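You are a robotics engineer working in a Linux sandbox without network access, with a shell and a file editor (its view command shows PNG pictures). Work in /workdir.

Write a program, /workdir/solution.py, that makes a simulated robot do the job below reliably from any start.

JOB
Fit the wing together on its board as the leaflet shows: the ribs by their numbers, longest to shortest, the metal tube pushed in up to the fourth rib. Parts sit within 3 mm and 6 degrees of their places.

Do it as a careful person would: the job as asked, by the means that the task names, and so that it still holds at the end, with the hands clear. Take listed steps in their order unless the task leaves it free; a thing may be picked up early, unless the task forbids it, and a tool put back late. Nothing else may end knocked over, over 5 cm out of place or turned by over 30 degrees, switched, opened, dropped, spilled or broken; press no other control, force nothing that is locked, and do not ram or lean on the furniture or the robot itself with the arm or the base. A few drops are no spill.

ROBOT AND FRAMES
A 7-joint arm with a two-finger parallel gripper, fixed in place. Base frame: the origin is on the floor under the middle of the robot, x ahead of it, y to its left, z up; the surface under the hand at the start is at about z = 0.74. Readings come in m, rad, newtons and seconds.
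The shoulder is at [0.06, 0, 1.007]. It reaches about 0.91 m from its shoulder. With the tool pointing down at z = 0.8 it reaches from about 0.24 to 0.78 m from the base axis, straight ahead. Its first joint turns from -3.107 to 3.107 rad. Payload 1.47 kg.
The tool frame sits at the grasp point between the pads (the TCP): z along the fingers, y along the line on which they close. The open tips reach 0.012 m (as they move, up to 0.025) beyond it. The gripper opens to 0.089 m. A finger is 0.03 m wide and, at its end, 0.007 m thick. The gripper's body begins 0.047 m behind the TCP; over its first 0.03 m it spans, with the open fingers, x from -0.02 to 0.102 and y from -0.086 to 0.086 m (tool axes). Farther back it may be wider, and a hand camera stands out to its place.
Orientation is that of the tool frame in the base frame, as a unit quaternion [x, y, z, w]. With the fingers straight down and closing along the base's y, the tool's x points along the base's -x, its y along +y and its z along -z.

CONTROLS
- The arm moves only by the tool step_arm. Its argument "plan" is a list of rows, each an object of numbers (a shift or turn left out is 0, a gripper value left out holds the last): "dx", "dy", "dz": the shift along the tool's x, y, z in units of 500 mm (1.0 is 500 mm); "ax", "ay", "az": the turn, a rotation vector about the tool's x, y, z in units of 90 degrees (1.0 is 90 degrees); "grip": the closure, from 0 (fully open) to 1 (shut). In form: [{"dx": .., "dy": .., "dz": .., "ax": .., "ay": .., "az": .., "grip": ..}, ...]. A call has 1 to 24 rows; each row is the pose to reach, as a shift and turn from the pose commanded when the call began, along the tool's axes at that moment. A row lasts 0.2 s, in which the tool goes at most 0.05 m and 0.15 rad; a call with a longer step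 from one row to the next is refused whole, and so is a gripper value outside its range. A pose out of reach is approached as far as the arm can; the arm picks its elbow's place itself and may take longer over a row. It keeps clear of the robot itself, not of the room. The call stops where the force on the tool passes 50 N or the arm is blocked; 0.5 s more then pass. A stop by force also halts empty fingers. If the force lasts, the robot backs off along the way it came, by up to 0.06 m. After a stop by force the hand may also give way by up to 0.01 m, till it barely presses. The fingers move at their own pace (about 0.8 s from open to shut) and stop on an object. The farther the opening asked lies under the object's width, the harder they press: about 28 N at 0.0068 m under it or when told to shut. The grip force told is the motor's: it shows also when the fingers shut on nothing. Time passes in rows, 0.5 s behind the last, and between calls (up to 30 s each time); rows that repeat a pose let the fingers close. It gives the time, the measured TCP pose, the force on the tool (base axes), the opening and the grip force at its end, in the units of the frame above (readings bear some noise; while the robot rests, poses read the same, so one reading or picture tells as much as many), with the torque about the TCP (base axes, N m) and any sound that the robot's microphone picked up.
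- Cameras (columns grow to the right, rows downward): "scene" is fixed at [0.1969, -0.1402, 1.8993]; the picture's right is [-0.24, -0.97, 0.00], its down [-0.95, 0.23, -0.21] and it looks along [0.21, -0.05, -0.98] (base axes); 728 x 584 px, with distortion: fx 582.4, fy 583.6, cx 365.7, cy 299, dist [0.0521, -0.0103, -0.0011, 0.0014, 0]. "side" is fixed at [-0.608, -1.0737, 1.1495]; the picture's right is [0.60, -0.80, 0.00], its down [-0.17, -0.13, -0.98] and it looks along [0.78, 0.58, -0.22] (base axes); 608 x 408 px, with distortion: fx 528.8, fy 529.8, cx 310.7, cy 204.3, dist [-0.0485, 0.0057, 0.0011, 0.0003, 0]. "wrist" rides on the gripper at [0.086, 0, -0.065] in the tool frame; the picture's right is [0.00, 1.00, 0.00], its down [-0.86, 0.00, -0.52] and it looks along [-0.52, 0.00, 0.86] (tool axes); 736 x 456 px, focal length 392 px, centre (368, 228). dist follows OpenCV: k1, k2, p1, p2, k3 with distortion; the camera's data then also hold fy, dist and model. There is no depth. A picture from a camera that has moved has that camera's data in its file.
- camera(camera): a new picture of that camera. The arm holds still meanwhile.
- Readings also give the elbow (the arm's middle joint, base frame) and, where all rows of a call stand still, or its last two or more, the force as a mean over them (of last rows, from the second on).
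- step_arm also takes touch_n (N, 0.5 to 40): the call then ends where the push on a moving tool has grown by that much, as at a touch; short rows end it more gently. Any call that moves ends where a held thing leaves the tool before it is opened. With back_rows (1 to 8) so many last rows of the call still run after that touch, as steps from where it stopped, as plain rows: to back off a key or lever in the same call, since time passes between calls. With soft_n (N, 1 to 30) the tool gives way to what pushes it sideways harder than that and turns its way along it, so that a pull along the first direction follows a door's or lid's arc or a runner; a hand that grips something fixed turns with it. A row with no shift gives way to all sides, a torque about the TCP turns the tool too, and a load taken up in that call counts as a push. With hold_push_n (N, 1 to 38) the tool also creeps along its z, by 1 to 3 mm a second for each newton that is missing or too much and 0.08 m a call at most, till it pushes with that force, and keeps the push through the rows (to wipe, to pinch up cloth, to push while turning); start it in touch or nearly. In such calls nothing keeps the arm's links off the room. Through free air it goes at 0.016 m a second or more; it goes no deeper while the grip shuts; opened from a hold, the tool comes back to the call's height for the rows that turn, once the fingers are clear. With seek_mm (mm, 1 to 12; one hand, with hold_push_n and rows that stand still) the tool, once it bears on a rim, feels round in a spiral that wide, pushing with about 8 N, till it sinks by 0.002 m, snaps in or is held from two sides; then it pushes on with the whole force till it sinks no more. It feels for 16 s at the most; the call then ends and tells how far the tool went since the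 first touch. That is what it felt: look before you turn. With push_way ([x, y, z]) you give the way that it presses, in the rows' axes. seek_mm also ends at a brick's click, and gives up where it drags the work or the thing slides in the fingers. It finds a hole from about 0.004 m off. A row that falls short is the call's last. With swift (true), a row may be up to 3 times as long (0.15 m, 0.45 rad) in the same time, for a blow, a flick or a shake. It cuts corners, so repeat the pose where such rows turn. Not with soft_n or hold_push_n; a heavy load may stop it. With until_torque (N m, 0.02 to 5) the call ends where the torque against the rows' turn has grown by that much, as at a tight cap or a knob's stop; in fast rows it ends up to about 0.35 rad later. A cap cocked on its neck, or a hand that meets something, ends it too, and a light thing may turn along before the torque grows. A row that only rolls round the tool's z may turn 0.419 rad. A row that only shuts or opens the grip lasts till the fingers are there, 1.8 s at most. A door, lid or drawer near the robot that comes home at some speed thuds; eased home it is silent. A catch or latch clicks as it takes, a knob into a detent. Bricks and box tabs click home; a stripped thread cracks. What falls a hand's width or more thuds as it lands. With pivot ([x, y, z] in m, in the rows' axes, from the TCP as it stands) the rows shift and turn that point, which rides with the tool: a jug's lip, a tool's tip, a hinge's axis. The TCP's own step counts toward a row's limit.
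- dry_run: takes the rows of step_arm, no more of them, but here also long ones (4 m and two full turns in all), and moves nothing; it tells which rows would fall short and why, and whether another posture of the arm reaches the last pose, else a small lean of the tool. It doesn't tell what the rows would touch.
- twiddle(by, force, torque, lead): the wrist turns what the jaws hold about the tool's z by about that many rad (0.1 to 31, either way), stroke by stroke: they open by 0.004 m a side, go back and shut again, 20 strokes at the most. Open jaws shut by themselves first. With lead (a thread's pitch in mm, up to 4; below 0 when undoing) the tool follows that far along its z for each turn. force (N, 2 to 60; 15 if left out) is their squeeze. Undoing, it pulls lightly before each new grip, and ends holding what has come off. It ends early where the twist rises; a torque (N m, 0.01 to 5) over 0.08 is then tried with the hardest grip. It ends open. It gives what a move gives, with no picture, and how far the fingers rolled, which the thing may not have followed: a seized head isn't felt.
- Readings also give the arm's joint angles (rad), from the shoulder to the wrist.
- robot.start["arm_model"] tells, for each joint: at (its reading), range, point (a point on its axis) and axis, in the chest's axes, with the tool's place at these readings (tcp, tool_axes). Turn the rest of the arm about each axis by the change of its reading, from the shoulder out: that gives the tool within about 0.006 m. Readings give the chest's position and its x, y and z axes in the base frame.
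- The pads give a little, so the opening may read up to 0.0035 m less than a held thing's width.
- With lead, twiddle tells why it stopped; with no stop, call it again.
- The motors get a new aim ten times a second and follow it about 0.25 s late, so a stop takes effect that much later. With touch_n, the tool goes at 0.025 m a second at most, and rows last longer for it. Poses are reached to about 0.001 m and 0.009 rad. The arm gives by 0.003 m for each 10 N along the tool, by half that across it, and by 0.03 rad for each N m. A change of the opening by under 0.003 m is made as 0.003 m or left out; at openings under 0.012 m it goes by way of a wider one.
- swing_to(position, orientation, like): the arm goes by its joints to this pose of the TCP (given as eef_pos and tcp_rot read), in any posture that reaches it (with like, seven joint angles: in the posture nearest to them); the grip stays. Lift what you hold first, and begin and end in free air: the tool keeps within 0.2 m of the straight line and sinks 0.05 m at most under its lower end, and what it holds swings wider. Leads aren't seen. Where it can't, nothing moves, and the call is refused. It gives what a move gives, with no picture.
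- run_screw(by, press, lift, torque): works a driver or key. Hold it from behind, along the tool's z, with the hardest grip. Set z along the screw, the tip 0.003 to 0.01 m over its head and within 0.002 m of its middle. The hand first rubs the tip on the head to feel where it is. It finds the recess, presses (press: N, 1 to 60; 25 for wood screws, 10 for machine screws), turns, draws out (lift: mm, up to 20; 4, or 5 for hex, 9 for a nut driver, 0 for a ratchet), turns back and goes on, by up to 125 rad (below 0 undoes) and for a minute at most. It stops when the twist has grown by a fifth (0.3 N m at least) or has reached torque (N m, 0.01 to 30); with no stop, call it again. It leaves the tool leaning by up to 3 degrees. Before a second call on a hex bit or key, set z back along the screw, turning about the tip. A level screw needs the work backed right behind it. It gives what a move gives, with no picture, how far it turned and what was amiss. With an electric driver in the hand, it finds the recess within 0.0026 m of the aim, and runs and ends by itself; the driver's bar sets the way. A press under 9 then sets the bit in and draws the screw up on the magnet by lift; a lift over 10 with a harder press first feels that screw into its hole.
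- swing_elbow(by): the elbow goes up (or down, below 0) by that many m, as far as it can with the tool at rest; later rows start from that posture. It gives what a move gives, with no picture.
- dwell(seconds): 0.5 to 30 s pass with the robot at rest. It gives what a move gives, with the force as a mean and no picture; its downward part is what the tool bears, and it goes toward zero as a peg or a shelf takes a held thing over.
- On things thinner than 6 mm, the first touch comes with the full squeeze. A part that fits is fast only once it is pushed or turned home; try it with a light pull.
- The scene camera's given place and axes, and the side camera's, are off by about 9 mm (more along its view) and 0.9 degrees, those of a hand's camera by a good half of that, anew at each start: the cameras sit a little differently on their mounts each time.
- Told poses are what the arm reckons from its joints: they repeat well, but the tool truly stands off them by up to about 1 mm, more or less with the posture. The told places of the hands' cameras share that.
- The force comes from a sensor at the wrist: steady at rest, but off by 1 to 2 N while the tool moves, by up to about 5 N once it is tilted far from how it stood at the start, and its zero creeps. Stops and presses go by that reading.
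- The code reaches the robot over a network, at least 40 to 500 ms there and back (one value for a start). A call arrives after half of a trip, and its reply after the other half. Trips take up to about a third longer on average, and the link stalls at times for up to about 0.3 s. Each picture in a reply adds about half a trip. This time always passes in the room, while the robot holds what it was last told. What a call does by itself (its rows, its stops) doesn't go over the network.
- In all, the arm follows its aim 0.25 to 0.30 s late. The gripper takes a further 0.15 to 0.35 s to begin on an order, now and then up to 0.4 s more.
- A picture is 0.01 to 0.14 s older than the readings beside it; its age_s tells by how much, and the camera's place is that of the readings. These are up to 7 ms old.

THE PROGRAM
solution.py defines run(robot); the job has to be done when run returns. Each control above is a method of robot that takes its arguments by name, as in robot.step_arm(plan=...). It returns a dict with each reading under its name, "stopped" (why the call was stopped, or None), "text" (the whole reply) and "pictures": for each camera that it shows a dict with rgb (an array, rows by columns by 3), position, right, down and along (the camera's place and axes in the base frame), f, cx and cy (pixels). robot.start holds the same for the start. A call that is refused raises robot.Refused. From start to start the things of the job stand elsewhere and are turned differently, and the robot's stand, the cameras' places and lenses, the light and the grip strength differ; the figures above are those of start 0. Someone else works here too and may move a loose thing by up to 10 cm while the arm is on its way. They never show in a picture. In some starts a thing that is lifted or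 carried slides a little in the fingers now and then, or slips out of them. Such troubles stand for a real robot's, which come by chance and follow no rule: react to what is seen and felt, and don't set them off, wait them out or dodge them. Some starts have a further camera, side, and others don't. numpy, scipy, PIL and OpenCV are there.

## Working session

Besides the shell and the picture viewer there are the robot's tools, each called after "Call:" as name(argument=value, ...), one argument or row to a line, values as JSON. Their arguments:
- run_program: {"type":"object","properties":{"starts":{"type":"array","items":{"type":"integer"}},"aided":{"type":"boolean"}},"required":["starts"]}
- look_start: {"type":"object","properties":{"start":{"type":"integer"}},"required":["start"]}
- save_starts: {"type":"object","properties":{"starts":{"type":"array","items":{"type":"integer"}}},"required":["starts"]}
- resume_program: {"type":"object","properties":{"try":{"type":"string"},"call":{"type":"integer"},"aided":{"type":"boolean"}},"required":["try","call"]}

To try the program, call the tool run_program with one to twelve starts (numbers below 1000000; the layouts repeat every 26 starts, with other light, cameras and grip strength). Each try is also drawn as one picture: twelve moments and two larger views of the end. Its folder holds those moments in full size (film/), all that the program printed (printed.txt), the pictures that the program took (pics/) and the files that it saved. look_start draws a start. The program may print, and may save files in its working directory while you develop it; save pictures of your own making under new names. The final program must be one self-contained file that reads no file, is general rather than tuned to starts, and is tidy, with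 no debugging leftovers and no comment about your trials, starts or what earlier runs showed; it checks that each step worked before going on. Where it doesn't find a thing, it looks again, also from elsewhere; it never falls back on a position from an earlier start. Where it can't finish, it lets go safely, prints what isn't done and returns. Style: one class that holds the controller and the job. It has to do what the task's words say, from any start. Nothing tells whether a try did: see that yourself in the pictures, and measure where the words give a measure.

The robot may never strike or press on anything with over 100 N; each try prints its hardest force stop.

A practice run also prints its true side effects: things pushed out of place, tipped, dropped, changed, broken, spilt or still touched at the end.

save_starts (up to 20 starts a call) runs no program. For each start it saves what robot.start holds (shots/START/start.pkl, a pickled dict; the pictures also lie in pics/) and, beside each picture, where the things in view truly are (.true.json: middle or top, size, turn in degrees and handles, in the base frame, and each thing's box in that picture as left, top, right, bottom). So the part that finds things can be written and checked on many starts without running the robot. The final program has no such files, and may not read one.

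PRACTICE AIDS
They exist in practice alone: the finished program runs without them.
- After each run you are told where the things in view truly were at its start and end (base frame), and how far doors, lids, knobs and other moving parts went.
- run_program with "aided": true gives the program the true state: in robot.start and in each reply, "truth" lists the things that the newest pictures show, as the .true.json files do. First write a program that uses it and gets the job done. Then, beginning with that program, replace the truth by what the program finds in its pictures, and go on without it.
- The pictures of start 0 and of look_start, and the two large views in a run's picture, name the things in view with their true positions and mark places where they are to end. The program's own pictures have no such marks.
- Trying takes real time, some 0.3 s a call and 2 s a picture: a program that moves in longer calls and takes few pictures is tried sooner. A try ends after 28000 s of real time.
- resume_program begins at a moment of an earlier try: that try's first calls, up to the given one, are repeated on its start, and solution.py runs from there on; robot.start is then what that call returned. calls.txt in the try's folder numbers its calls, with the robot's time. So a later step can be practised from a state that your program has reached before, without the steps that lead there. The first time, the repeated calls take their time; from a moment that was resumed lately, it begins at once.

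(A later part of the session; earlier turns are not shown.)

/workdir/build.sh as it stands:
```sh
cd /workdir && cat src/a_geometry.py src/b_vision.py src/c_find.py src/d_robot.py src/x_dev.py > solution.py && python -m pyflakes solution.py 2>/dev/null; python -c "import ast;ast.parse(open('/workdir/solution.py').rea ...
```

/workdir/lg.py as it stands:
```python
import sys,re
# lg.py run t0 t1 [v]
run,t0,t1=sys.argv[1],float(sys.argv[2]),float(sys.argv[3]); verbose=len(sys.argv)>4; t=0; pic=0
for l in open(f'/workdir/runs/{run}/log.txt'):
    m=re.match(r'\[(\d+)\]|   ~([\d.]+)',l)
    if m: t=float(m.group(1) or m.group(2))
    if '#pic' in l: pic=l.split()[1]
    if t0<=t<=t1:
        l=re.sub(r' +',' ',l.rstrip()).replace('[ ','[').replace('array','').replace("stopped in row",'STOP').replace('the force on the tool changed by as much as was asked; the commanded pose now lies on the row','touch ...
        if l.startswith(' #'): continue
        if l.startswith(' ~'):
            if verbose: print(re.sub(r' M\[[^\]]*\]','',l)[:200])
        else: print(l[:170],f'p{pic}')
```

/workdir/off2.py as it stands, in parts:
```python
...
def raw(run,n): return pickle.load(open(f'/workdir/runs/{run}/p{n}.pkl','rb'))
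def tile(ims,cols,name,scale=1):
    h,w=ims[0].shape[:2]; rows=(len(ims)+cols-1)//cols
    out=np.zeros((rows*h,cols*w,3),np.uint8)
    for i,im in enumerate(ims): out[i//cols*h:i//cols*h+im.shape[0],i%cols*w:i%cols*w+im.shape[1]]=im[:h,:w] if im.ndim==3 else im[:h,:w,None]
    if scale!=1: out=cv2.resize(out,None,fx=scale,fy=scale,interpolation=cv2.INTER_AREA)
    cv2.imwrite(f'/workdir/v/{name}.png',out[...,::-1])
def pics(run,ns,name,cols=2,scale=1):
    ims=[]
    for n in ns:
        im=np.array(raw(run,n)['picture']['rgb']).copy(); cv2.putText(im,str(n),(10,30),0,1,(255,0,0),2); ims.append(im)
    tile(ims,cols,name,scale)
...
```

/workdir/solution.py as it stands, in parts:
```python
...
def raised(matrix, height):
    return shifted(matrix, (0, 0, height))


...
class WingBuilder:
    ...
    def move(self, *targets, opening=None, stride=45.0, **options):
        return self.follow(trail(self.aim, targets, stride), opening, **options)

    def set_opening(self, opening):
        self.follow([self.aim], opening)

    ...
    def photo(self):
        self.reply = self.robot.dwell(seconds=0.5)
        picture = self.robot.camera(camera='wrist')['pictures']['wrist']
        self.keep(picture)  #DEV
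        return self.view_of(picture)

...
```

```bash
cd /workdir && python lg.py 020_start27 0 900 | grep -v "board \|guesses\|in rack" | cut -c1-150 | head -120
```

```text
[0] ===== main spar p0
[60] calibrated [0.26 3.04 0.51 2.22 1.91 -5.28 -0.02 -2.83 -0.2 0.25] 5125 p8
[78] measured main spar 0 [525.5 -333.8 750.8] ypr[-5.2 -0. 5.6] 0.82 False p10
[84] measured main spar 0 [513.6 -296.3 752.3] ypr[0.8 -0.2 4.5] 0.71 True p11
[84] grip 0.0 [0. 0. 28.6] ypr[0. 0. 180.] [513.6 -296.8 780.8] ypr[0.8 0. 180. ] 4.0 p11
[91] hover [0. -0.3 -0. -0. -0. -0.7] 137 p12
[103] in hand [0. -0.06 0. -0. -0. 0.02] 59 p13
[108] lowered [-0.3 -0. -0.7 -0.4 2.7 -1.2] p13
[118] inspected main spar [-0. 0.2 -0. 0. 0.5 -0.1] 306 0.3 p14
[118] ===== rear spar p14
[133] measured rear spar 0 [525.3 -335.5 752. ] ypr[-5.1 -0.1 -1. ] 0.79 True p16
[133] grip 0.0 [0. 0. 28.1] ypr[0. 0. 180.] [525.3 -335.4 780.1] ypr[-5.1 0. 180. ] 4.0 p16
[141] hover [-0. 0.3 0. 0. 0. 0.2] 188 p17
[153] in hand [-0. -0.04 0. -0. -0. -0.11] 55 p18
[158] lowered [-0.2 0.3 0.2 -0.3 -0.1 -1.3] p18
[168] inspected rear spar [-0. 0.3 0.1 0. 3.7 -1.1] 274 0.9 p19
[168] ===== leading edge p19
[183] measured leading edge 0 [519.8 -397.5 751.9] ypr[-5.1 -0.1 0. ] 0.84 True p21
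[183] grip 0.0 [0. 0. 25.3] ypr[0. 0. 180.] [519.8 -397.5 777.2] ypr[-5.1 0. 180. ] 9.0 p21
[191] hover [0. 0.1 -0. -0. -0. -0.5] 162 p22
[204] in hand [0. -0.09 0. 0. -0. 0.35] 49 p23
[209] lowered [-0.3 0.1 -0.4 -0.1 0.7 -1.4] p23
[219] inspected leading edge [-0. -0.2 -0.2 -0. 4.5 -2.7] 256 1.1 p24
[219] ===== trailing edge p24
[236] measured trailing edge 0 [515.8 -437.4 751.8] ypr[-5.1 0. 0. ] 0.9 True p26
[236] grip 0.19 [0. 0. 23.8] ypr[0. 0. 180.] [515.8 -437.4 775.5] ypr[-5.1 0. 180. ] 22.0 p26
[244] hover [-0. 0.2 -0. 0. -0. 0.2] 154 p27
[258] in hand [-0. -0.1 0. -0. -0. -0.57] 73 p28
[263] lowered [-0.2 0.6 -1.5 4.2 -1.1 1.5] p28
[273] inspected trailing edge [0. -0. -0.6 0. -0.2 0.7] 226 0.7 p29
[273] ===== rib 1 p29
[295] grip 0.0 [10. 0. 31.6] ypr[0. 0. 180.] [515.1 431.4 775.6] ypr[-6.9 0. -180. ] 4.0 p32
[305] hover [-0.1 -0. -0.5 0. -0. -0.4] 90 p33
[317] in hand [0.39 -0.09 0. 0. -0. 0.25] 68 p34
[322] lowered [0.3 -0. 0.6 -2. -0.1 -2. ] p34
[331] inspected rib 1 [0. -0. 0.5 -0. -2.7 0.3] 110 0.7 p35
[331] ===== rib 2 p35
[331] grip 0.0 [7. 0. 31.6] ypr[0. 0. 180.] [502.8 354.4 775.6] ypr[-6.9 0. 180. ] 4.0 p35
[338] hover [-0.3 -0.2 0. 0. -0. -1.1] 108 p36
[351] in hand [0.73 -0.05 0. -0. -0. -0.35] 71 p37
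[356] lowered [0.3 -0.2 0.1 -0.1 -2.2 2.4] p37
[364] inspected rib 2 [-0. -0.1 0.7 0. 1.3 -1.3] 83 0.8 p38
[364] ===== rib 3 p38
[364] grip 0.0 [4. 0. 31.6] ypr[0. 0. 180.] [515.5 483.8 775.6] ypr[-7. 0. 180.] 4.0 p38
[372] hover [0.1 -0.8 0.2 0. 0. -1.3] 96 p39
[386] in hand [0.48 -0.07 0. 0. -0. -0.1 ] 71 p40
[391] lowered [0.1 -0.2 -0.2 -2.4 -2. -1.2] p40
[400] inspected rib 3 [-0. -0.1 0.5 0. -1.6 -1.5] 94 0.6 p41
[400] ===== rib 4 p41
[400] grip 0.0 [1. 0. 31.6] ypr[0. 0. 180.] [490.5 303.4 775.6] ypr[-7. 0. -180.] 4.0 p41
[407] hover [-0.4 -0.8 0.2 0. 0. -1.7] 83 p42
[419] in hand [0.23 0.01 0. -0. -0. 0.93] 75 p43
[424] lowered [0.1 -0.2 -0.1 -0.5 0.3 -3.3] p43
[434] inspected rib 4 [0. -0. 0.5 0. -8.3 -0.4] 100 1.1 p44
[434] ===== rib 5 p44
[434] grip 0.0 [0. 0. 31.6] ypr[0. 0. 180.] [502. 406.8 775.6] ypr[-6.9 0. -180. ] 4.0 p44
[442] hover [0.4 -0.7 0.5 0. 0. -3.1] 74 p45
[455] in hand [-0.1 0.02 -0. 0. -0. 0.79] 70 p46
[460] lowered [0.2 -0.4 -0.4 -3.8 0.4 0. ] p46
[470] inspected rib 5 [-0. -0.1 1. 0. -7.5 -1.7] 92 1.6 p47
[470] ===== rib 6 p47
[470] grip 0.0 [0. 0. 31.6] ypr[0. 0. 180.] [508.2 458.5 775.6] ypr[-7. 0. -180.] 4.0 p47
[480] hover [0.5 -0.8 0.8 -0. 0. -1. ] 62 p48
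[495] in hand [0.06 0.06 0. -0. -0. -0.23] 66 p49
[500] lowered [0.2 0.3 -0.5 0.3 0.1 1.3] p49
[509] inspected rib 6 [-0. -0.2 -0.7 0. -5. -1.9] 79 1.0 p50
[509] ===== rib 7 p50
[509] grip 0.0 [0. 0. 31.6] ypr[0. 0. 180.] [492.6 329.3 775.6] ypr[-6.9 0. -180. ] 4.0 p50
[518] hover [-0. -1. 0.5 0. 0. -1.4] 55 p51
[530] in hand [0.01 0.07 0. -0. -0. -0.25] 60 p52
[536] lowered [0.2 0.2 -0.5 -2. -4.1 5.9] p52
[546] inspected rib 7 [-0. -0.3 -0.3 0. -12.9 -0.3] 91 1.1 p53
[546] ===== rib 8 p53
[546] grip 0.0 [0. 0. 31.6] ypr[0. 0. 180.] [499. 381.1 775.6] ypr[-7. 0. -180.] 4.0 p53
[555] hover [0.2 -1.6 0.7 -0. 0. -4.6] 48 p54
[569] in hand [-0.12 0.04 -0. -0. -0. 0.26] 59 p55
[574] lowered [-0. 0.6 -0.6 2. -0. 0.2] p55
[583] inspected rib 8 [-0. -0.3 -0.3 0. -5. -1.4] 82 0.6 p56
[583] ===== carbon spar p56
[598] measured carbon spar 0 [522.8 -365.4 751.8] ypr[174.9 -0. -0. ] 0.68 True p58
[598] grip 0.0 [0. 0. 26.7] ypr[0. 0. 180.] [522.8 -365.4 778.5] ypr[-5.1 0. 180. ] 6.0 p58
[606] hover [-0. 0.2 0. 0. 0. -1. ] 186 p59
[618] in hand [0. -0.07 0. 0. -0. 0.43] 39 p60
[623] lowered [-0.2 -0.1 -6.1 2.8 1.4 -3.1] p60
[628] lowered [-0.2 -0.2 0.1 1.4 -5.7 -3.1] p60
[638] inspected carbon spar [0.8 -0. -0.9 -0. -0.5 -0. ] 88 1.3 p61
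[638] ===== tip block p61
[652] measured tip block 0 [336.3 446.9 739.8] ypr[75.4 -0. 0. ] 0.98 True p63
[652] grip 0.0 [0. 0. 35.7] ypr[0. 0. 180.] [336.3 446.9 775.5] ypr[75.4 0. 180. ] 30.0 p63
[659] hover [-0. 0. 0.3 0. 0. -0.4] 206 p64
[673] in hand [0.02 -0.13 0. 0. 0. -1.39] 126 p65
[677] lowered [-0. 0.3 -9.7 -1.9 -0.8 -3.1] p65
[687] pressed 0.3 p65
[696] inspected tip block [0.5 -0.3 0.2 0. -0. -14.4] 151 1.4 p66
[696] ===== tube p66
[713] measured tube 0 [512.4 -477. 751.8] ypr[174.8 -0. 0. ] 0.83 True p68
[713] grip 0.0 [-28. 0. 23.8] ypr[0. 0. 180.] [484.5 -474.5 775.6] ypr[-5.2 0. 180. ] 8.0 p68
[722] hover [0. 0.8 -0. -0. -0. -8.9] 52 p69
[762] poked 0 0 [-36.5 -0.4 -0.1] p69
[794] pushed -1.3 p70
```

```bash
cd /workdir && python lg.py 020_start57 560 760 | cut -c1-170 | head -40; echo; python lg.py 020_start62 130 260 | cut -c1-170 | head -50
```

```text
[563] guesses [] p64
[568] guesses [] p65
[574] guesses [] p66
[583] guesses [] p67
[583] TROUBLE tip block it is nowhere to be seen p67
[586] ===== tip block p67
[591] guesses [] p68
[599] guesses [] p69
[605] guesses [] p70
[611] guesses [] p71
[621] guesses [] p72
[626] guesses [] p73
[632] guesses [] p74
[642] guesses [] p75
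[642] TROUBLE tip block it is nowhere to be seen p75
[644] ===== tip block p75
[649] guesses [] p76
[658] guesses [] p77
[664] guesses [] p78
[669] guesses [] p79
[680] guesses [] p80
[684] guesses [] p81
[691] guesses [] p82
[700] guesses [] p83
[700] TROUBLE tip block it is nowhere to be seen p83
[702] ===== tip block p83
[707] guesses [] p84
[716] guesses [] p85
[723] guesses [] p86
[729] guesses [] p87
[740] guesses [] p88
[745] guesses [] p89
[752] guesses [] p90
[760] guesses [] p91
[760] TROUBLE tip block it is nowhere to be seen p91

[131] lowered [-0.1 -0.1 -0. -1.5 0.5 -0.9] p17
[141] board [0.08 -0.26 0.13 0.21 0.2 0.2 ] 1006 p18
[141] inspected rear spar [-0. 0.4 0.1 0. 2.9 -1.7] 281 0.9 p18
[141] ===== leading edge p18
[148] guesses [(1.5, ([433., -542.])), (1.74, ([488., -659.]))] p19
[157] measured leading edge 0 [489.7 -660.6 739.7] ypr[167. 0.1 0. ] 0.9 True p20
[157] grip 1.68 [107.2 -0. 27.5] ypr[180. -9.7 180. ] [385.3 -636.4 767.2] ypr[-13. -9.7 180. ] 9.0 p20
[165] hover [0. -0.3 0. -0. -0. 0.2] 123 p21
[177] board [0.3 0.08 -0.14 0.02 0.04 0.01] 246 p22
[177] in hand [-0. -1.29 0. 0. -0. -1.54] 12 p22
[180] lowered [1.2 -0.8 -9.3 3.2 -0.5 0.7] p22
[184] lowered [1.2 -0.5 -9.9 3.2 -0.5 0.7] p22
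[188] lowered [0.2 -1.1 -8. 3.2 -0.5 0.7] p22
[192] lowered [2.7 -0.5 -9.9 3.2 -0.5 0.7] p22
[196] lowered [1.7 -0.7 -9.9 3.2 -0.5 0.7] p22
[199] lowered [1.6 -1. -8. 3.2 -0.5 0.7] p22
[209] board [-0.41 0.21 0.07 0.01 0.07 -0.2 ] 637 p23
[209] inspected leading edge [0. -0.2 3.2 -0. 18.4 0.7] 225 6.3 p23
[209] TROUBLE leading edge it does not sit in its place p23
[211] ===== leading edge p23
[217] guesses [(1.85, ([506., -130.]))] p24
[231] identified leading edge 0 [508.1 -142.5 763.4] ypr[-92.3 1.2 -0.2] 0.83 p26
[231] grip 0.0 [0. 0. 25.3] ypr[0. 0. 180.] [508.1 -143. 788.7] ypr[-92.3 1.2 -180. ] 9.0 p26
[240] hover [0. 0. -0. -0. 0. 0.4] 185 p27
[249] board [-0.15 -0.09 -0.26 0.02 0.07 -0.15] 197 p28
[249] in hand [0. -0. -0. -0. 0. 0.17] 55 p28
[254] lowered [0.3 0.1 -0.3 -0.1 -0.9 -3.1] p28
```

```bash
cd /workdir && python -c "
from off2 import *
pics('020_start27',[29,35,38,41,44,47,50,53,56,61,66,70],'a',3,0.8)"
```

```text
(no output)
```

View /workdir/v/a.png

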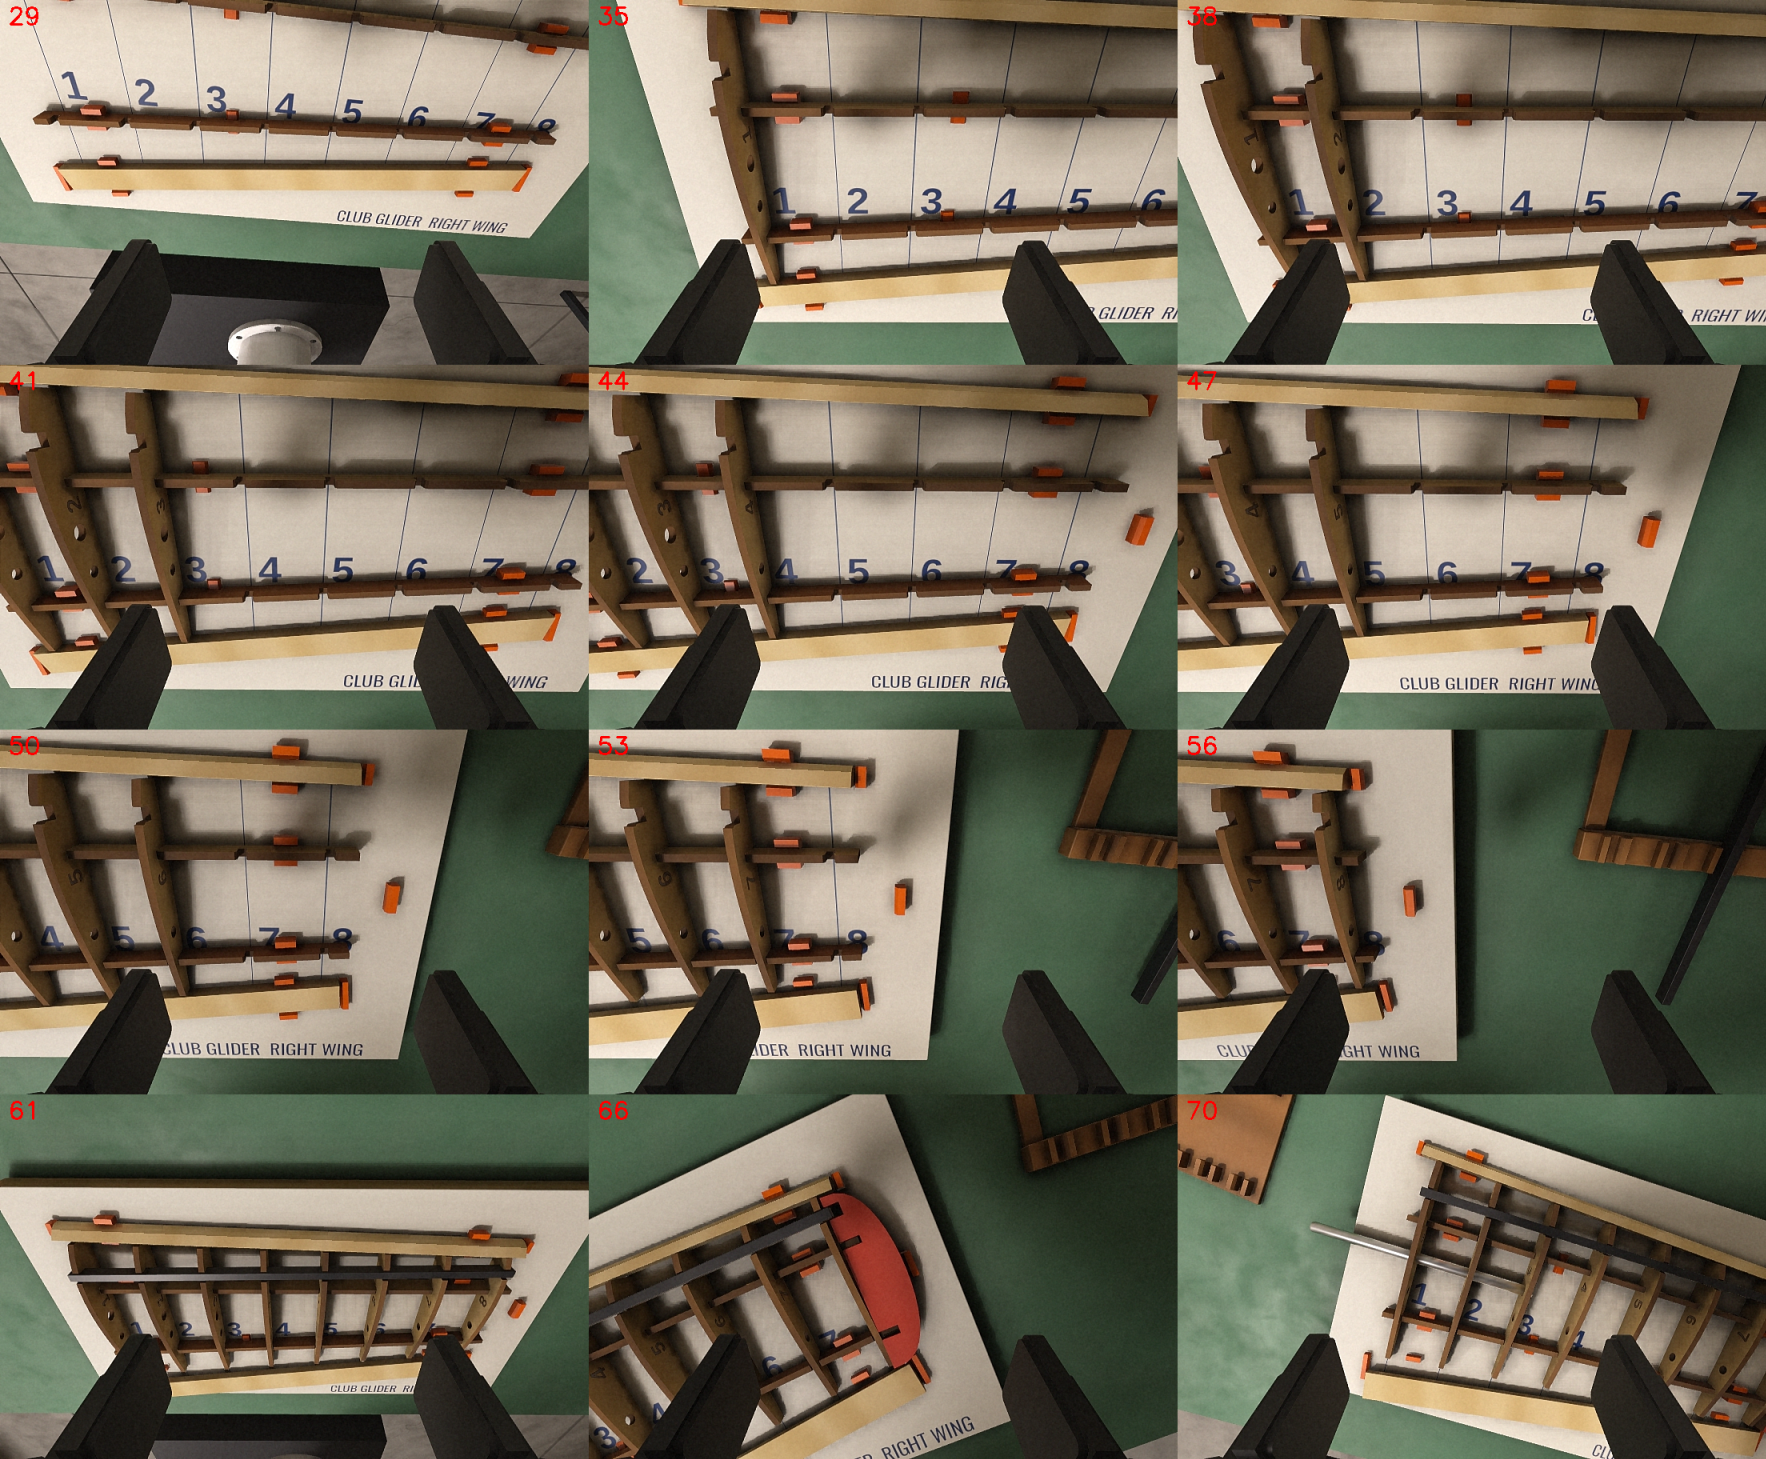

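```bash
cd /workdir && python lg.py 020_start27 494 548 v | cut -c1-230; python -c "
from off2 import *
pics('020_start27',[49,50,52,53],'a',2,1.0)"
```

```text
[495] board [0.03 -0.07 0.19 -0.13 -0.3 0.38] 237 p49
[495] in hand [0.06 0.06 0. -0. -0. -0.23] 66 p49
 ~496.6 at [436.3 -61.4 808.9] h0 e[-0.8 -0.1 0.3 0.3 -1.9 1.3] F[0.1, -0.4, 0.0] o4.0 g24.8
 ~500.2 at [436.3 -61.4 788.9] h0 e[0.2 0.3 -3.5 0.3 0.1 1.3] F[0.0, -0.5, 0.9] o4.0 g24.9 {5} STOP 14: touch's line, as far along as the tool got
[500] lowered [0.2 0.3 -0.5 0.3 0.1 1.3] p49
 ~501.6 at [436.3 -61.4 792.4] h0 e[0.2 0.4 0. 0.3 0.1 1.3] F[0.0, -0.4, 0.1] o12.1 g0.2
 ~503.3 at [436.3 -61.4 837.4] h0 e[-0.5 0.1 0. 0.3 0.1 1.3] F[0.1, -0.4, 0.1] o12.1 g0.0
 ~504.9 at [429.8 -131.3 865. ] h0 e[-0.6 0.1 -0.4 -1.9 2. -3. ] F[-0.1, -0.4, 0.0] o88.7 g0.1
 ~507.0 at [429.8 -131.3 865. ] h0 e[0.2 0.1 0.5 0.1 4. -2.9] F[-0.1, -0.6, 0.0] o88.7 g0.1 swing
 ~508.1 at [429.8 -131.3 850.1] h0 e[0. 0.4 0.8 2.1 0. -2.8] F[0.1, -0.9, 0.1] o88.7 g0.1
[509] board [0.06 0.27 0.05 -0.02 -0.04 -0.21] 290 p50
[509] inspected rib 6 [-0. -0.2 -0.7 0. -5. -1.9] 79 1.0 p50
[509] ===== rib 7 p50
[509] grip 0.0 [0. 0. 31.6] ypr[0. 0. 180.] [492.6 329.3 775.6] ypr[-6.9 0. -180. ] 4.0 p50
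 ~513.1 at [489.3 329.7 865. ] h-7 e[0. 0.1 0.1 -2. 0.1 0.9] F[0.5, -0.8, 0.1] o14.4 g0.1
 ~515.2 at [489.3 329.7 865. ] h-7 e[-0.2 0.2 0.5 -2.1 -1.9 -5.1] F[-0.2, -0.4, 0.3] o14.4 g0.1 swing
 ~516.2 at [489.3 329.7 837.5] h-7 e[0.2 -0.4 0. -2. 0.1 -5.1] F[0.5, -0.8, 0.3] o14.4 g0.0
[518] hover [-0. -1. 0.5 0. 0. -1.4] 55 p51
 ~519.0 at [492.4 328.4 804.1] h-7 e[0. -0.3 -0.6 -2. 0.1 -6.5] F[0.3, -0.2, 0.1] o14.4 g0.0
 ~521.5 at [492.4 328.4 776.1] h-7 e[-0.2 0.2 0.1 -2. 0.1 -6.5] F[0.1, -0.3, 0.1] o14.4 g0.1 {5}
 ~523.2 at [492.4 328.4 776.1] h-7 e[-0.3 0.3 0.3 -2. 0.1 3.5] F[0.1, -0.4, 0.2] o4.0 g24.4
 ~524.8 at [492.4 328.4 806.1] h-7 e[-0.4 0.1 -0. -2. 0.1 3.5] F[0.0, -0.2, 0.0] o4.0 g24.9
 ~529.1 at [437.3 -105.4 815.1] h0 e[-0.1 0.7 0.4 -4. 1.9 4.9] F[0.4, -0.4, 0.0] o4.0 g24.9
[530] board [-0.06 0.07 -0.03 0. 0.01 0.76] 167 p52
[530] in hand [0.01 0.07 0. -0. -0. -0.25] 60 p52
 ~531.9 at [437.4 -105.4 808. ] h0 e[-0.1 0.3 0. -4. 1.9 3.9] F[0.1, -0.4, 0.0] o4.0 g24.8
 ~535.6 at [437.4 -105.4 788. ] h0 e[0.2 0.2 -3.5 -2. -4.1 5.9] F[0.2, -0.3, 0.6] o4.0 g24.5 {5} STOP 14: touch's line, as far along as the tool got
[536] lowered [0.2 0.2 -0.5 -2. -4.1 5.9] p52
 ~537.6 at [437.4 -105.4 791.5] h0 e[0.2 0.2 0. -2. -4.1 -4.1] F[0.2, -0.3, 0.1] o12.1 g0.2
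 ~539.3 at [437.4 -105.4 836.5] h0 e[-0.3 0. -0.3 -4. -2.1 -4.1] F[0.0, -0.3, 0.0] o12.1 g0.1
 ~541.5 at [431.4 -175.4 865. ] h0 e[0.4 -0.8 0. 0. 0. -1.1] F[0.0, -0.4, 0.1] o88.7 g0.2
 ~544.0 at [431.4 -175.4 865. ] h0 e[-0.1 0. -0.2 0. 0. -1.1] F[-0.1, -0.5, 0.1] o88.7 g0.2 swing
 ~545.0 at [431.4 -175.4 850.1] h0 e[-0.2 0. 0.3 2. -2. -1. ] F[0.0, -0.5, 0.1] o88.7 g0.0
[546] board [-0.19 0.15 0.02 0.02 -0.02 -0.54] 232 p53
[546] inspected rib 7 [-0. -0.3 -0.3 0. -12.9 -0.3] 91 1.1 p53
[546] ===== rib 8 p53
[546] grip 0.0 [0. 0. 31.6] ypr[0. 0. 180.] [499. 381.1 775.6] ypr[-7. 0. -180.] 4.0 p53
```

View /workdir/v/a.png

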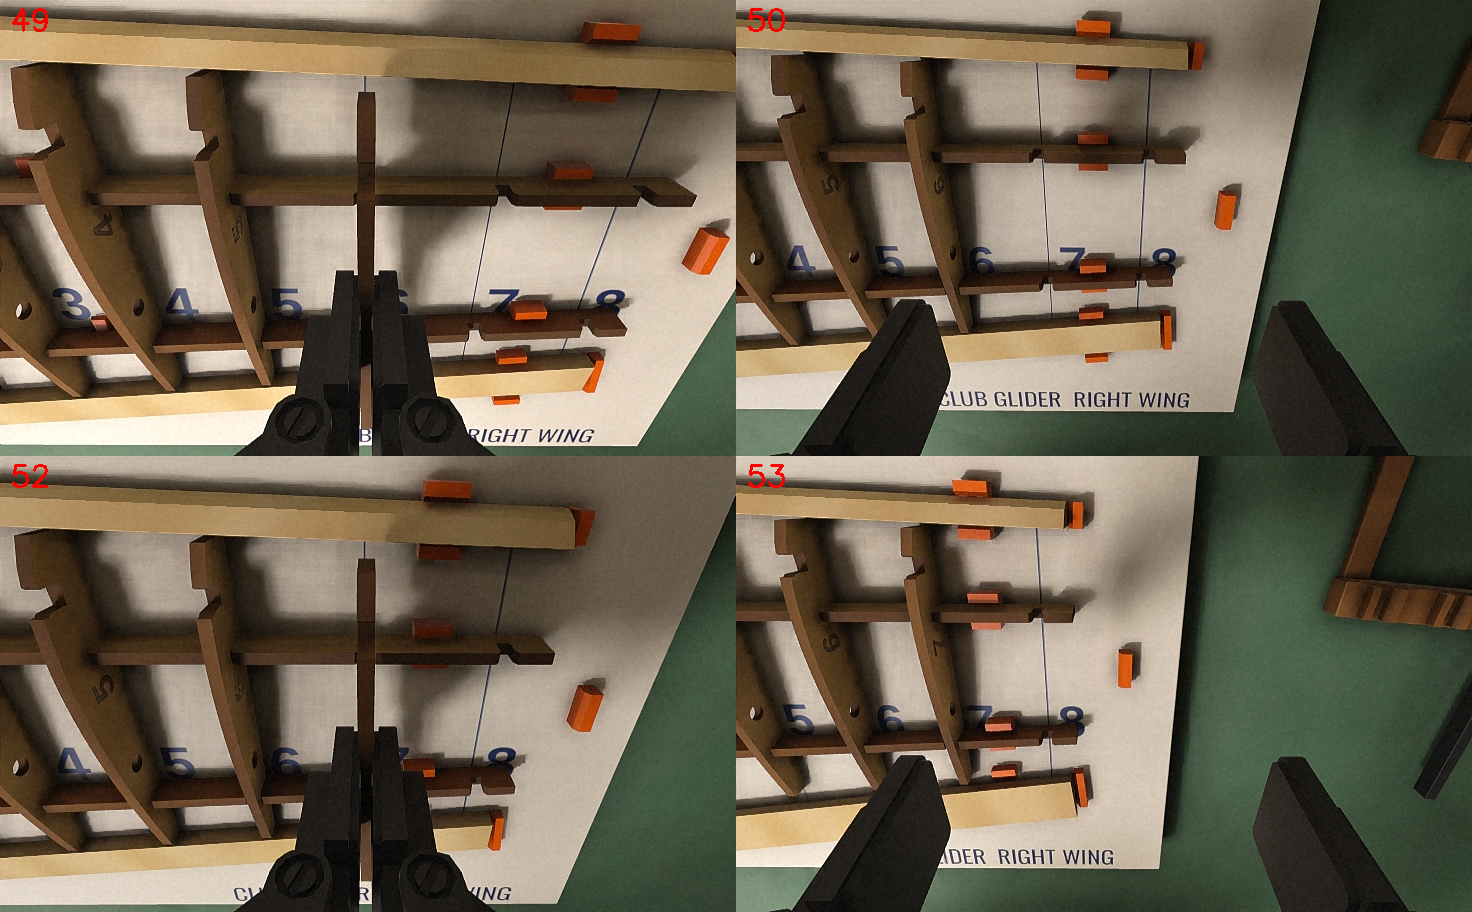

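```bash
cd /workdir && grep -H "TROUBLE" runs/01[127]*/log.txt runs/020*/log.txt | grep -v "nowhere" | sed 's/runs\///; s/\/log.txt//' | cut -c1-120 | head -90; python lg.py 020_start59 60 135 | cut -c1-150; python -c "
from off2 import *
pics('020_start57',[60,61,62,63,64,65],'a',3,0.8)"
```

```text
011_start0:[513] TROUBLE carbon spar the board is not where it was
011_start11:[514] TROUBLE carbon spar it is no longer where it was seen
011_start11:[546] TROUBLE carbon spar the board is not where it was
012_start1:[243] TROUBLE trailing edge it does not sit in its place
012_start10:[212] TROUBLE leading edge it does not sit in its place
012_start10:[267] TROUBLE leading edge it does not sit in its place
012_start10:[320] TROUBLE leading edge it does not sit in its place
012_start12:[250] TROUBLE trailing edge it does not sit in its place
012_start12:[283] TROUBLE trailing edge it does not sit in its place
012_start12:[316] TROUBLE trailing edge it does not sit in its place
012_start5:[80] TROUBLE main spar it slipped out of the fingers
012_start5:[125] TROUBLE main spar the fingers did not get round it
012_start6:[76] TROUBLE main spar it slipped out of the fingers
012_start7:[70] TROUBLE main spar the fingers did not get round it
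012_start8:[232] TROUBLE trailing edge it does not sit in its place
012_start8:[266] TROUBLE trailing edge it does not sit in its place
012_start8:[414] TROUBLE rib 3 it does not sit in its place
012_start9:[252] TROUBLE trailing edge it does not sit in its place
012_start9:[287] TROUBLE trailing edge it does not sit in its place
012_start9:[703] TROUBLE tip block the board is not where it was
017_start16:[214] TROUBLE main spar it does not sit in its place
017_start16:[316] TROUBLE main spar it does not sit in its place
017_start16:[378] TROUBLE main spar it slipped out of the fingers
017_start16:[534] TROUBLE main spar the fingers did not get round it
017_start18:[684] TROUBLE tube it did not go home
017_start22:[73] TROUBLE main spar it slipped out of the fingers
017_start22:[325] TROUBLE trailing edge it slipped out of the fingers
017_start22:[369] TROUBLE trailing edge the fingers did not get round it
017_start22:[414] TROUBLE trailing edge the fingers did not get round it
017_start22:[460] TROUBLE trailing edge the fingers did not get round it
017_start23:[396] TROUBLE rib 4 it slipped out of the fingers
017_start23:[782] TROUBLE tube it did not go home
017_start24:[638] TROUBLE tip block the fingers did not get round it
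017_start24:[784] TROUBLE tube it does not go through the holes
017_start24:[912] TROUBLE tube it did not go home
017_start51:[588] TROUBLE carbon spar it is no longer where it was seen
020_start59:[68] TROUBLE main spar the fingers did not get round it
020_start59:[597] TROUBLE tip block it slipped out of the fingers
020_start59:[626] TROUBLE tip block the fingers did not get round it
020_start62:[209] TROUBLE leading edge it does not sit in its place
020_start62:[484] TROUBLE rib 5 it slipped out of the fingers
[65] hover [0. -0.2 0. -0. 0. 0.2] 178 p11
[68] TROUBLE main spar the fingers did not get round it p11
[71] ===== main spar p11
[77] guesses [(1.48, ([675., 46.])), (0.78, ([601., 117.])), (1.64, ([649., 75.])), (0.92, ([641., 243.]))] p12
[90] identified leading edge 0 [644.4 70. 751.9] ypr[47.2 0.1 0. ] 0.88 p14
[106] identified trailing edge 0 [673.6 43.2 751.4] ypr[47.1 0.1 0.1] 0.85 p16
[121] identified main spar 0 [640.7 241.6 739.8] ypr[43.1 0.1 -0. ] 0.98 p18
[121] grip 0.8 [-22.2 0. 30.7] ypr[0. -9.7 180. ] [624.5 226.5 770.6] ypr[43.1 -9.7 180. ] 4.0 p18
[130] hover [0. 0. 0. -0. 0. -0.7] 212 p19
```

View /workdir/v/a.png

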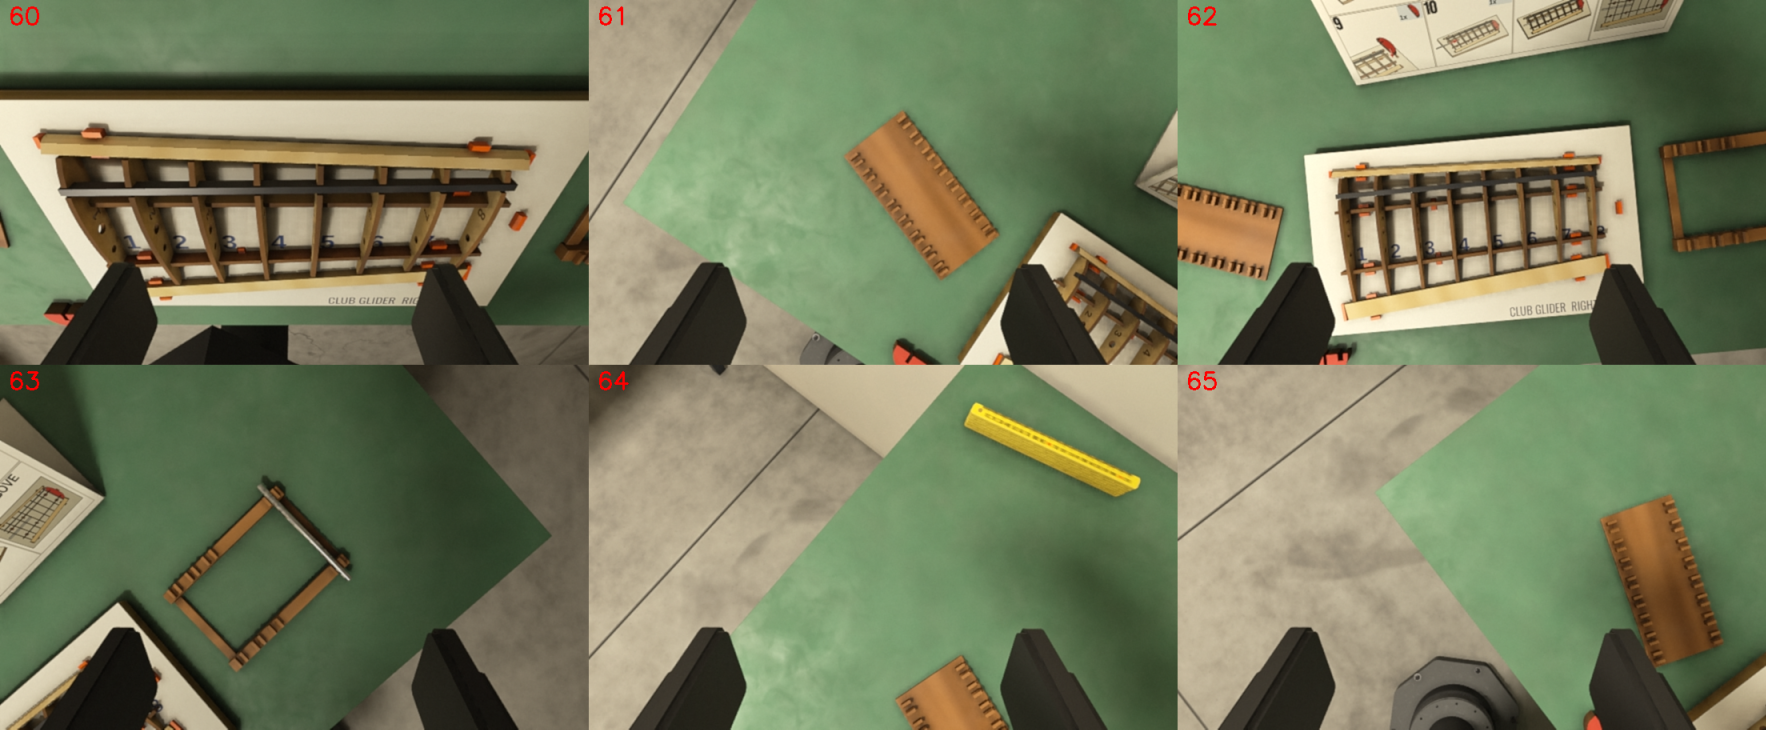

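```bash
cd /workdir && awk '{print}' runs/020_start27/calls.txt | grep -n "" | sed -n 1,3p; grep -E " 5(2[6-9]|3[0-9]|4[0-2])\.[0-9]" runs/020_start27/calls.txt | cut -c1-150
```

```text
1:1 1.3 s dwell
2:2 1.6 s camera
3:3 5.3 s swing_to
318 529.1 s step_arm
319 530.4 s dwell
320 530.7 s camera
321 531.9 s step_arm
322 535.6 s step_arm
323 537.6 s step_arm
324 539.3 s step_arm
325 541.5 s step_arm
```

```bash
cd /workdir && sh build.sh && cat >> solution.py <<'E'

def EXPERIMENT(d):
    d.gains = np.ones(3, np.float32)
    d.photo()
    start = d.aim.copy()
    for k in range(9):
        d.move(raised(d.aim, -2), stride=1.5, touch_n=5)
        d.photo()
    d.set_opening(12)
    d.photo()
E
```

```text
(no output)
```

Call:
resume_program(
  try="020_start27",
  call=322,
)

```text
start 27: the program ran to its end; ended at 570 s after 32 calls; force stops 0; side effects: none; picture: runs/021_start27/film.png
truly, at the start (base frame, m): main spar middle [0.515, -0.296, 0.759], turned 1.0 degrees; rear spar middle [0.526, -0.335, 0.758], turned -5.0 degrees; leading edge middle [0.519, -0.397, 0.759], turned -5.0 degrees; trailing edge middle [0.516, -0.437, 0.756], turned -5.0 degrees; carbon spar middle [0.522, -0.365, 0.756], turned -5.0 degrees; joiner tube middle [0.512, -0.478, 0.756], turned -5.0 degrees; plywood rib middle [0.505, 0.432, 0.757], turned -97.0 degrees; plywood rib middle [0.496, 0.355, 0.757], turned -97.0 degrees; plywood rib middle [0.511, 0.484, 0.756], turned -97.0 degrees; plywood rib middle [0.489, 0.303, 0.756], turned -97.0 degrees; plywood rib middle [0.502, 0.407, 0.756], turned -97.0 degrees; plywood rib middle [0.508, 0.458, 0.755], turned -97.0 degrees; plywood rib middle [0.492, 0.329, 0.755], turned -97.0 degrees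; plywood rib middle [0.499, 0.381, 0.754], turned -97.0 degrees; wing tip block middle [0.336, 0.447, 0.748], turned -15.0 degrees; rib rack middle [0.5, 0.394, 0.745], turned -97.0 degrees
truly, at the end (base frame, m): main spar middle [0.465, 0.003, 0.767], turned -90.0 degrees; rear spar middle [0.397, 0.003, 0.766], turned -87.0 degrees; leading edge middle [0.508, 0.005, 0.767], turned -92.0 degrees; trailing edge middle [0.347, 0.004, 0.768], turned -83.0 degrees; carbon spar middle [0.522, -0.365, 0.756], turned -5.0 degrees; joiner tube middle [0.512, -0.477, 0.756], turned -5.0 degrees; plywood rib middle [0.43, 0.159, 0.773], turned -90.0 degrees; plywood rib middle [0.431, 0.115, 0.773], turned -90.0 degrees; plywood rib middle [0.432, 0.071, 0.772], turned -90.0 degrees; plywood rib middle [0.434, 0.027, 0.772], turned -90.0 degrees; plywood rib middle [0.435, -0.017, 0.772], turned -90.0 degrees; plywood rib middle [0.436, -0.062, 0.771], turned -90.0 degrees; plywood rib middle [0.438, -0.106, 0.771], turned -90.0 degrees; plywood rib middle [0.498, 0.379, 0.754], turned -97.0 degrees; wing tip block middle [0.336, 0.447, 0.748], turned -15.0 degrees; building board middle [0.425, 0.0, 0.753], turned -90.0 degrees
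```

```bash
cd /workdir && python -c "
from off2 import *
pics('021_start27',[1,2],'a',2,1.0)"
```

```text
(no output)
```

View /workdir/v/a.png

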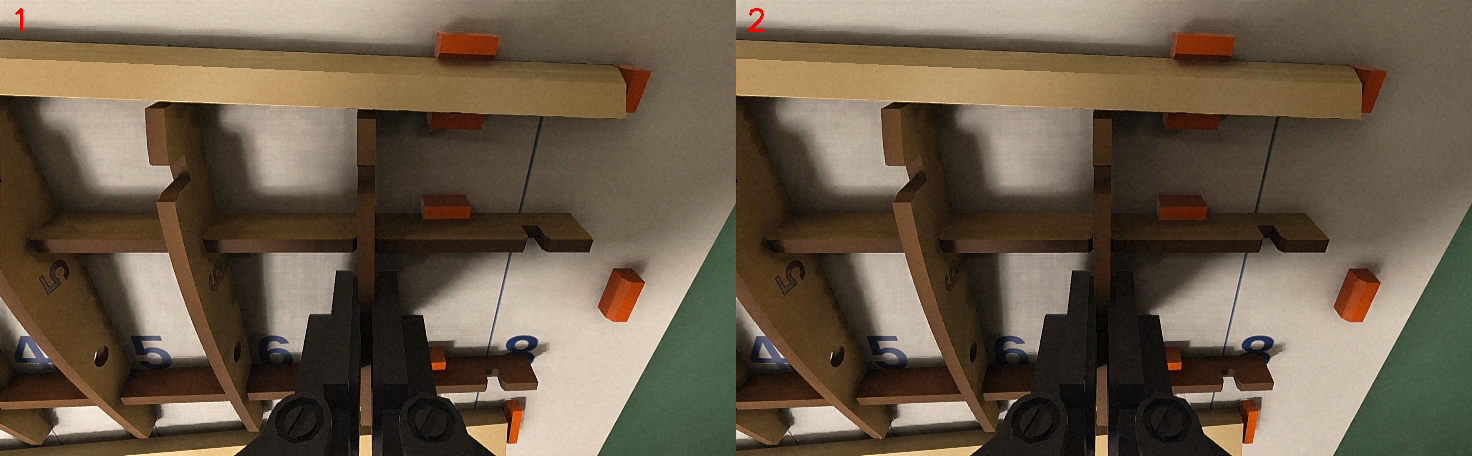

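```bash
cd /workdir && sh build.sh && cat >> solution.py <<'E'

def EXPERIMENT(d):
    d.gains = np.ones(3, np.float32)
    d.photo()
    for k in range(9):
        d.move(raised(d.aim, -2), stride=1.5, touch_n=5)
        d.photo()
E
```

```text
(no output)
```

Call:
resume_program(
  try="020_start27",
  call=321,
)

```text
start 27: the program ran to its end; ended at 562 s after 29 calls; force stops 0; side effects: wing rib7 is still touched; picture: runs/022_start27/film.png
truly, at the start (base frame, m): main spar middle [0.515, -0.296, 0.759], turned 1.0 degrees; rear spar middle [0.526, -0.335, 0.758], turned -5.0 degrees; leading edge middle [0.519, -0.397, 0.759], turned -5.0 degrees; trailing edge middle [0.516, -0.437, 0.756], turned -5.0 degrees; carbon spar middle [0.522, -0.365, 0.756], turned -5.0 degrees; joiner tube middle [0.512, -0.478, 0.756], turned -5.0 degrees; plywood rib middle [0.505, 0.432, 0.757], turned -97.0 degrees; plywood rib middle [0.496, 0.355, 0.757], turned -97.0 degrees; plywood rib middle [0.511, 0.484, 0.756], turned -97.0 degrees; plywood rib middle [0.489, 0.303, 0.756], turned -97.0 degrees; plywood rib middle [0.502, 0.407, 0.756], turned -97.0 degrees; plywood rib middle [0.508, 0.458, 0.755], turned -97.0 degrees; plywood rib middle [0.492, 0.329, 0.755], turned -97.0 degrees; plywood rib middle [0.499, 0.381, 0.754], turned -97.0 degrees; wing tip block middle [0.336, 0.447, 0.748], turned -15.0 degrees; rib rack middle [0.5, 0.394, 0.745], turned -97.0 degrees
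truly, at the end (base frame, m): main spar middle [0.465, 0.003, 0.767], turned -90.0 degrees; rear spar middle [0.397, 0.003, 0.766], turned -87.0 degrees; leading edge middle [0.508, 0.005, 0.767], turned -92.0 degrees; trailing edge middle [0.354, 0.005, 0.764], turned -84.0 degrees; carbon spar middle [0.522, -0.365, 0.756], turned -5.0 degrees; joiner tube middle [0.512, -0.477, 0.756], turned -5.0 degrees; plywood rib middle [0.43, 0.159, 0.773], turned -90.0 degrees; plywood rib middle [0.431, 0.115, 0.773], turned -90.0 degrees; plywood rib middle [0.432, 0.071, 0.772], turned -90.0 degrees; plywood rib middle [0.433, 0.027, 0.772], turned -90.0 degrees; plywood rib middle [0.435, -0.017, 0.772], turned -90.0 degrees; plywood rib middle [0.436, -0.062, 0.771], turned -90.0 degrees; plywood rib middle [0.437, -0.106, 0.771], turned -90.0 degrees; plywood rib middle [0.498, 0.379, 0.754], turned -97.0 degrees; wing tip block middle [0.336, 0.447, 0.748], turned -15.0 degrees; building board middle [0.425, 0.0, 0.753], turned -90.0 degrees
```

```bash
cd /workdir && python lg.py 022_start27 0 1000 v | cut -c1-150; python - <<'E'
from off2 import *
ims=[]
for run,n in (('020_start27',52),('022_start27',1),('022_start27',4),('022_start27',5),('022_start27',6),('022_start27',7),('022_start27',9),('021_start27',1)):
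    im=np.array(raw(run,n)['picture']['rgb'])[330:456,160:560]; im=cv2.resize(im,None,fx=2,fy=2); cv2.putText(im,run[:3]+' '+str(n),(10,30),0,1,(255,0,0),2); ims.append(im)
tile(ims,2,'a')
E
```

```text
 ~535.1 at [437.3 -105.9 806.1] h-0 e[0.2 -0.1 0.2 0. 0. 0. ] F[0.0, -0.3, 0.1] o4.0 g24.9 {5}
 ~538.2 at [437.3 -105.9 804.1] h-0 e[-0.7 -0.7 0.3 0. 0. 0. ] F[0.3, -0.4, 0.2] o4.0 g25.2 {5}
 ~541.2 at [437.3 -105.9 802.1] h-0 e[-0.2 -0.1 0.3 0. 0. 0. ] F[0.2, -0.2, 0.3] o4.0 g24.6 {5}
 ~544.4 at [437.3 -105.9 800.1] h-0 e[-0.3 -0.2 0.5 0. 0. 0. ] F[0.1, -0.3, 0.2] o4.0 g25.0 {5}
 ~547.5 at [437.3 -105.9 798.1] h-0 e[-0.3 -0.2 0.8 -0. -0. 2. ] F[0.1, -0.4, 0.2] o4.0 g24.5 {5}
 ~550.5 at [437.3 -105.9 796.1] h-0 e[-0.1 -0.3 0.5 -0. -0. 2. ] F[0.0, -0.5, 0.0] o4.0 g24.8 {5}
 ~553.5 at [437.3 -105.9 794.1] h-0 e[-0.1 -0.3 -0.2 -0. -0. 2. ] F[0.0, -0.7, 0.1] o4.0 g24.8 {5}
 ~556.6 at [437.3 -105.9 792.1] h-0 e[0. -0.3 -0.5 0. 0. 0. ] F[0.2, -0.4, 0.1] o4.0 g24.4 {5}
 ~559.9 at [437.3 -105.9 790.1] h-0 e[-0.1 -0.1 -1.8 -0. -2. -0. ] F[0.4, -0.4, 1.3] o4.0 g24.8 {5} STOP 2: touch's line, as far along as the tool got
```

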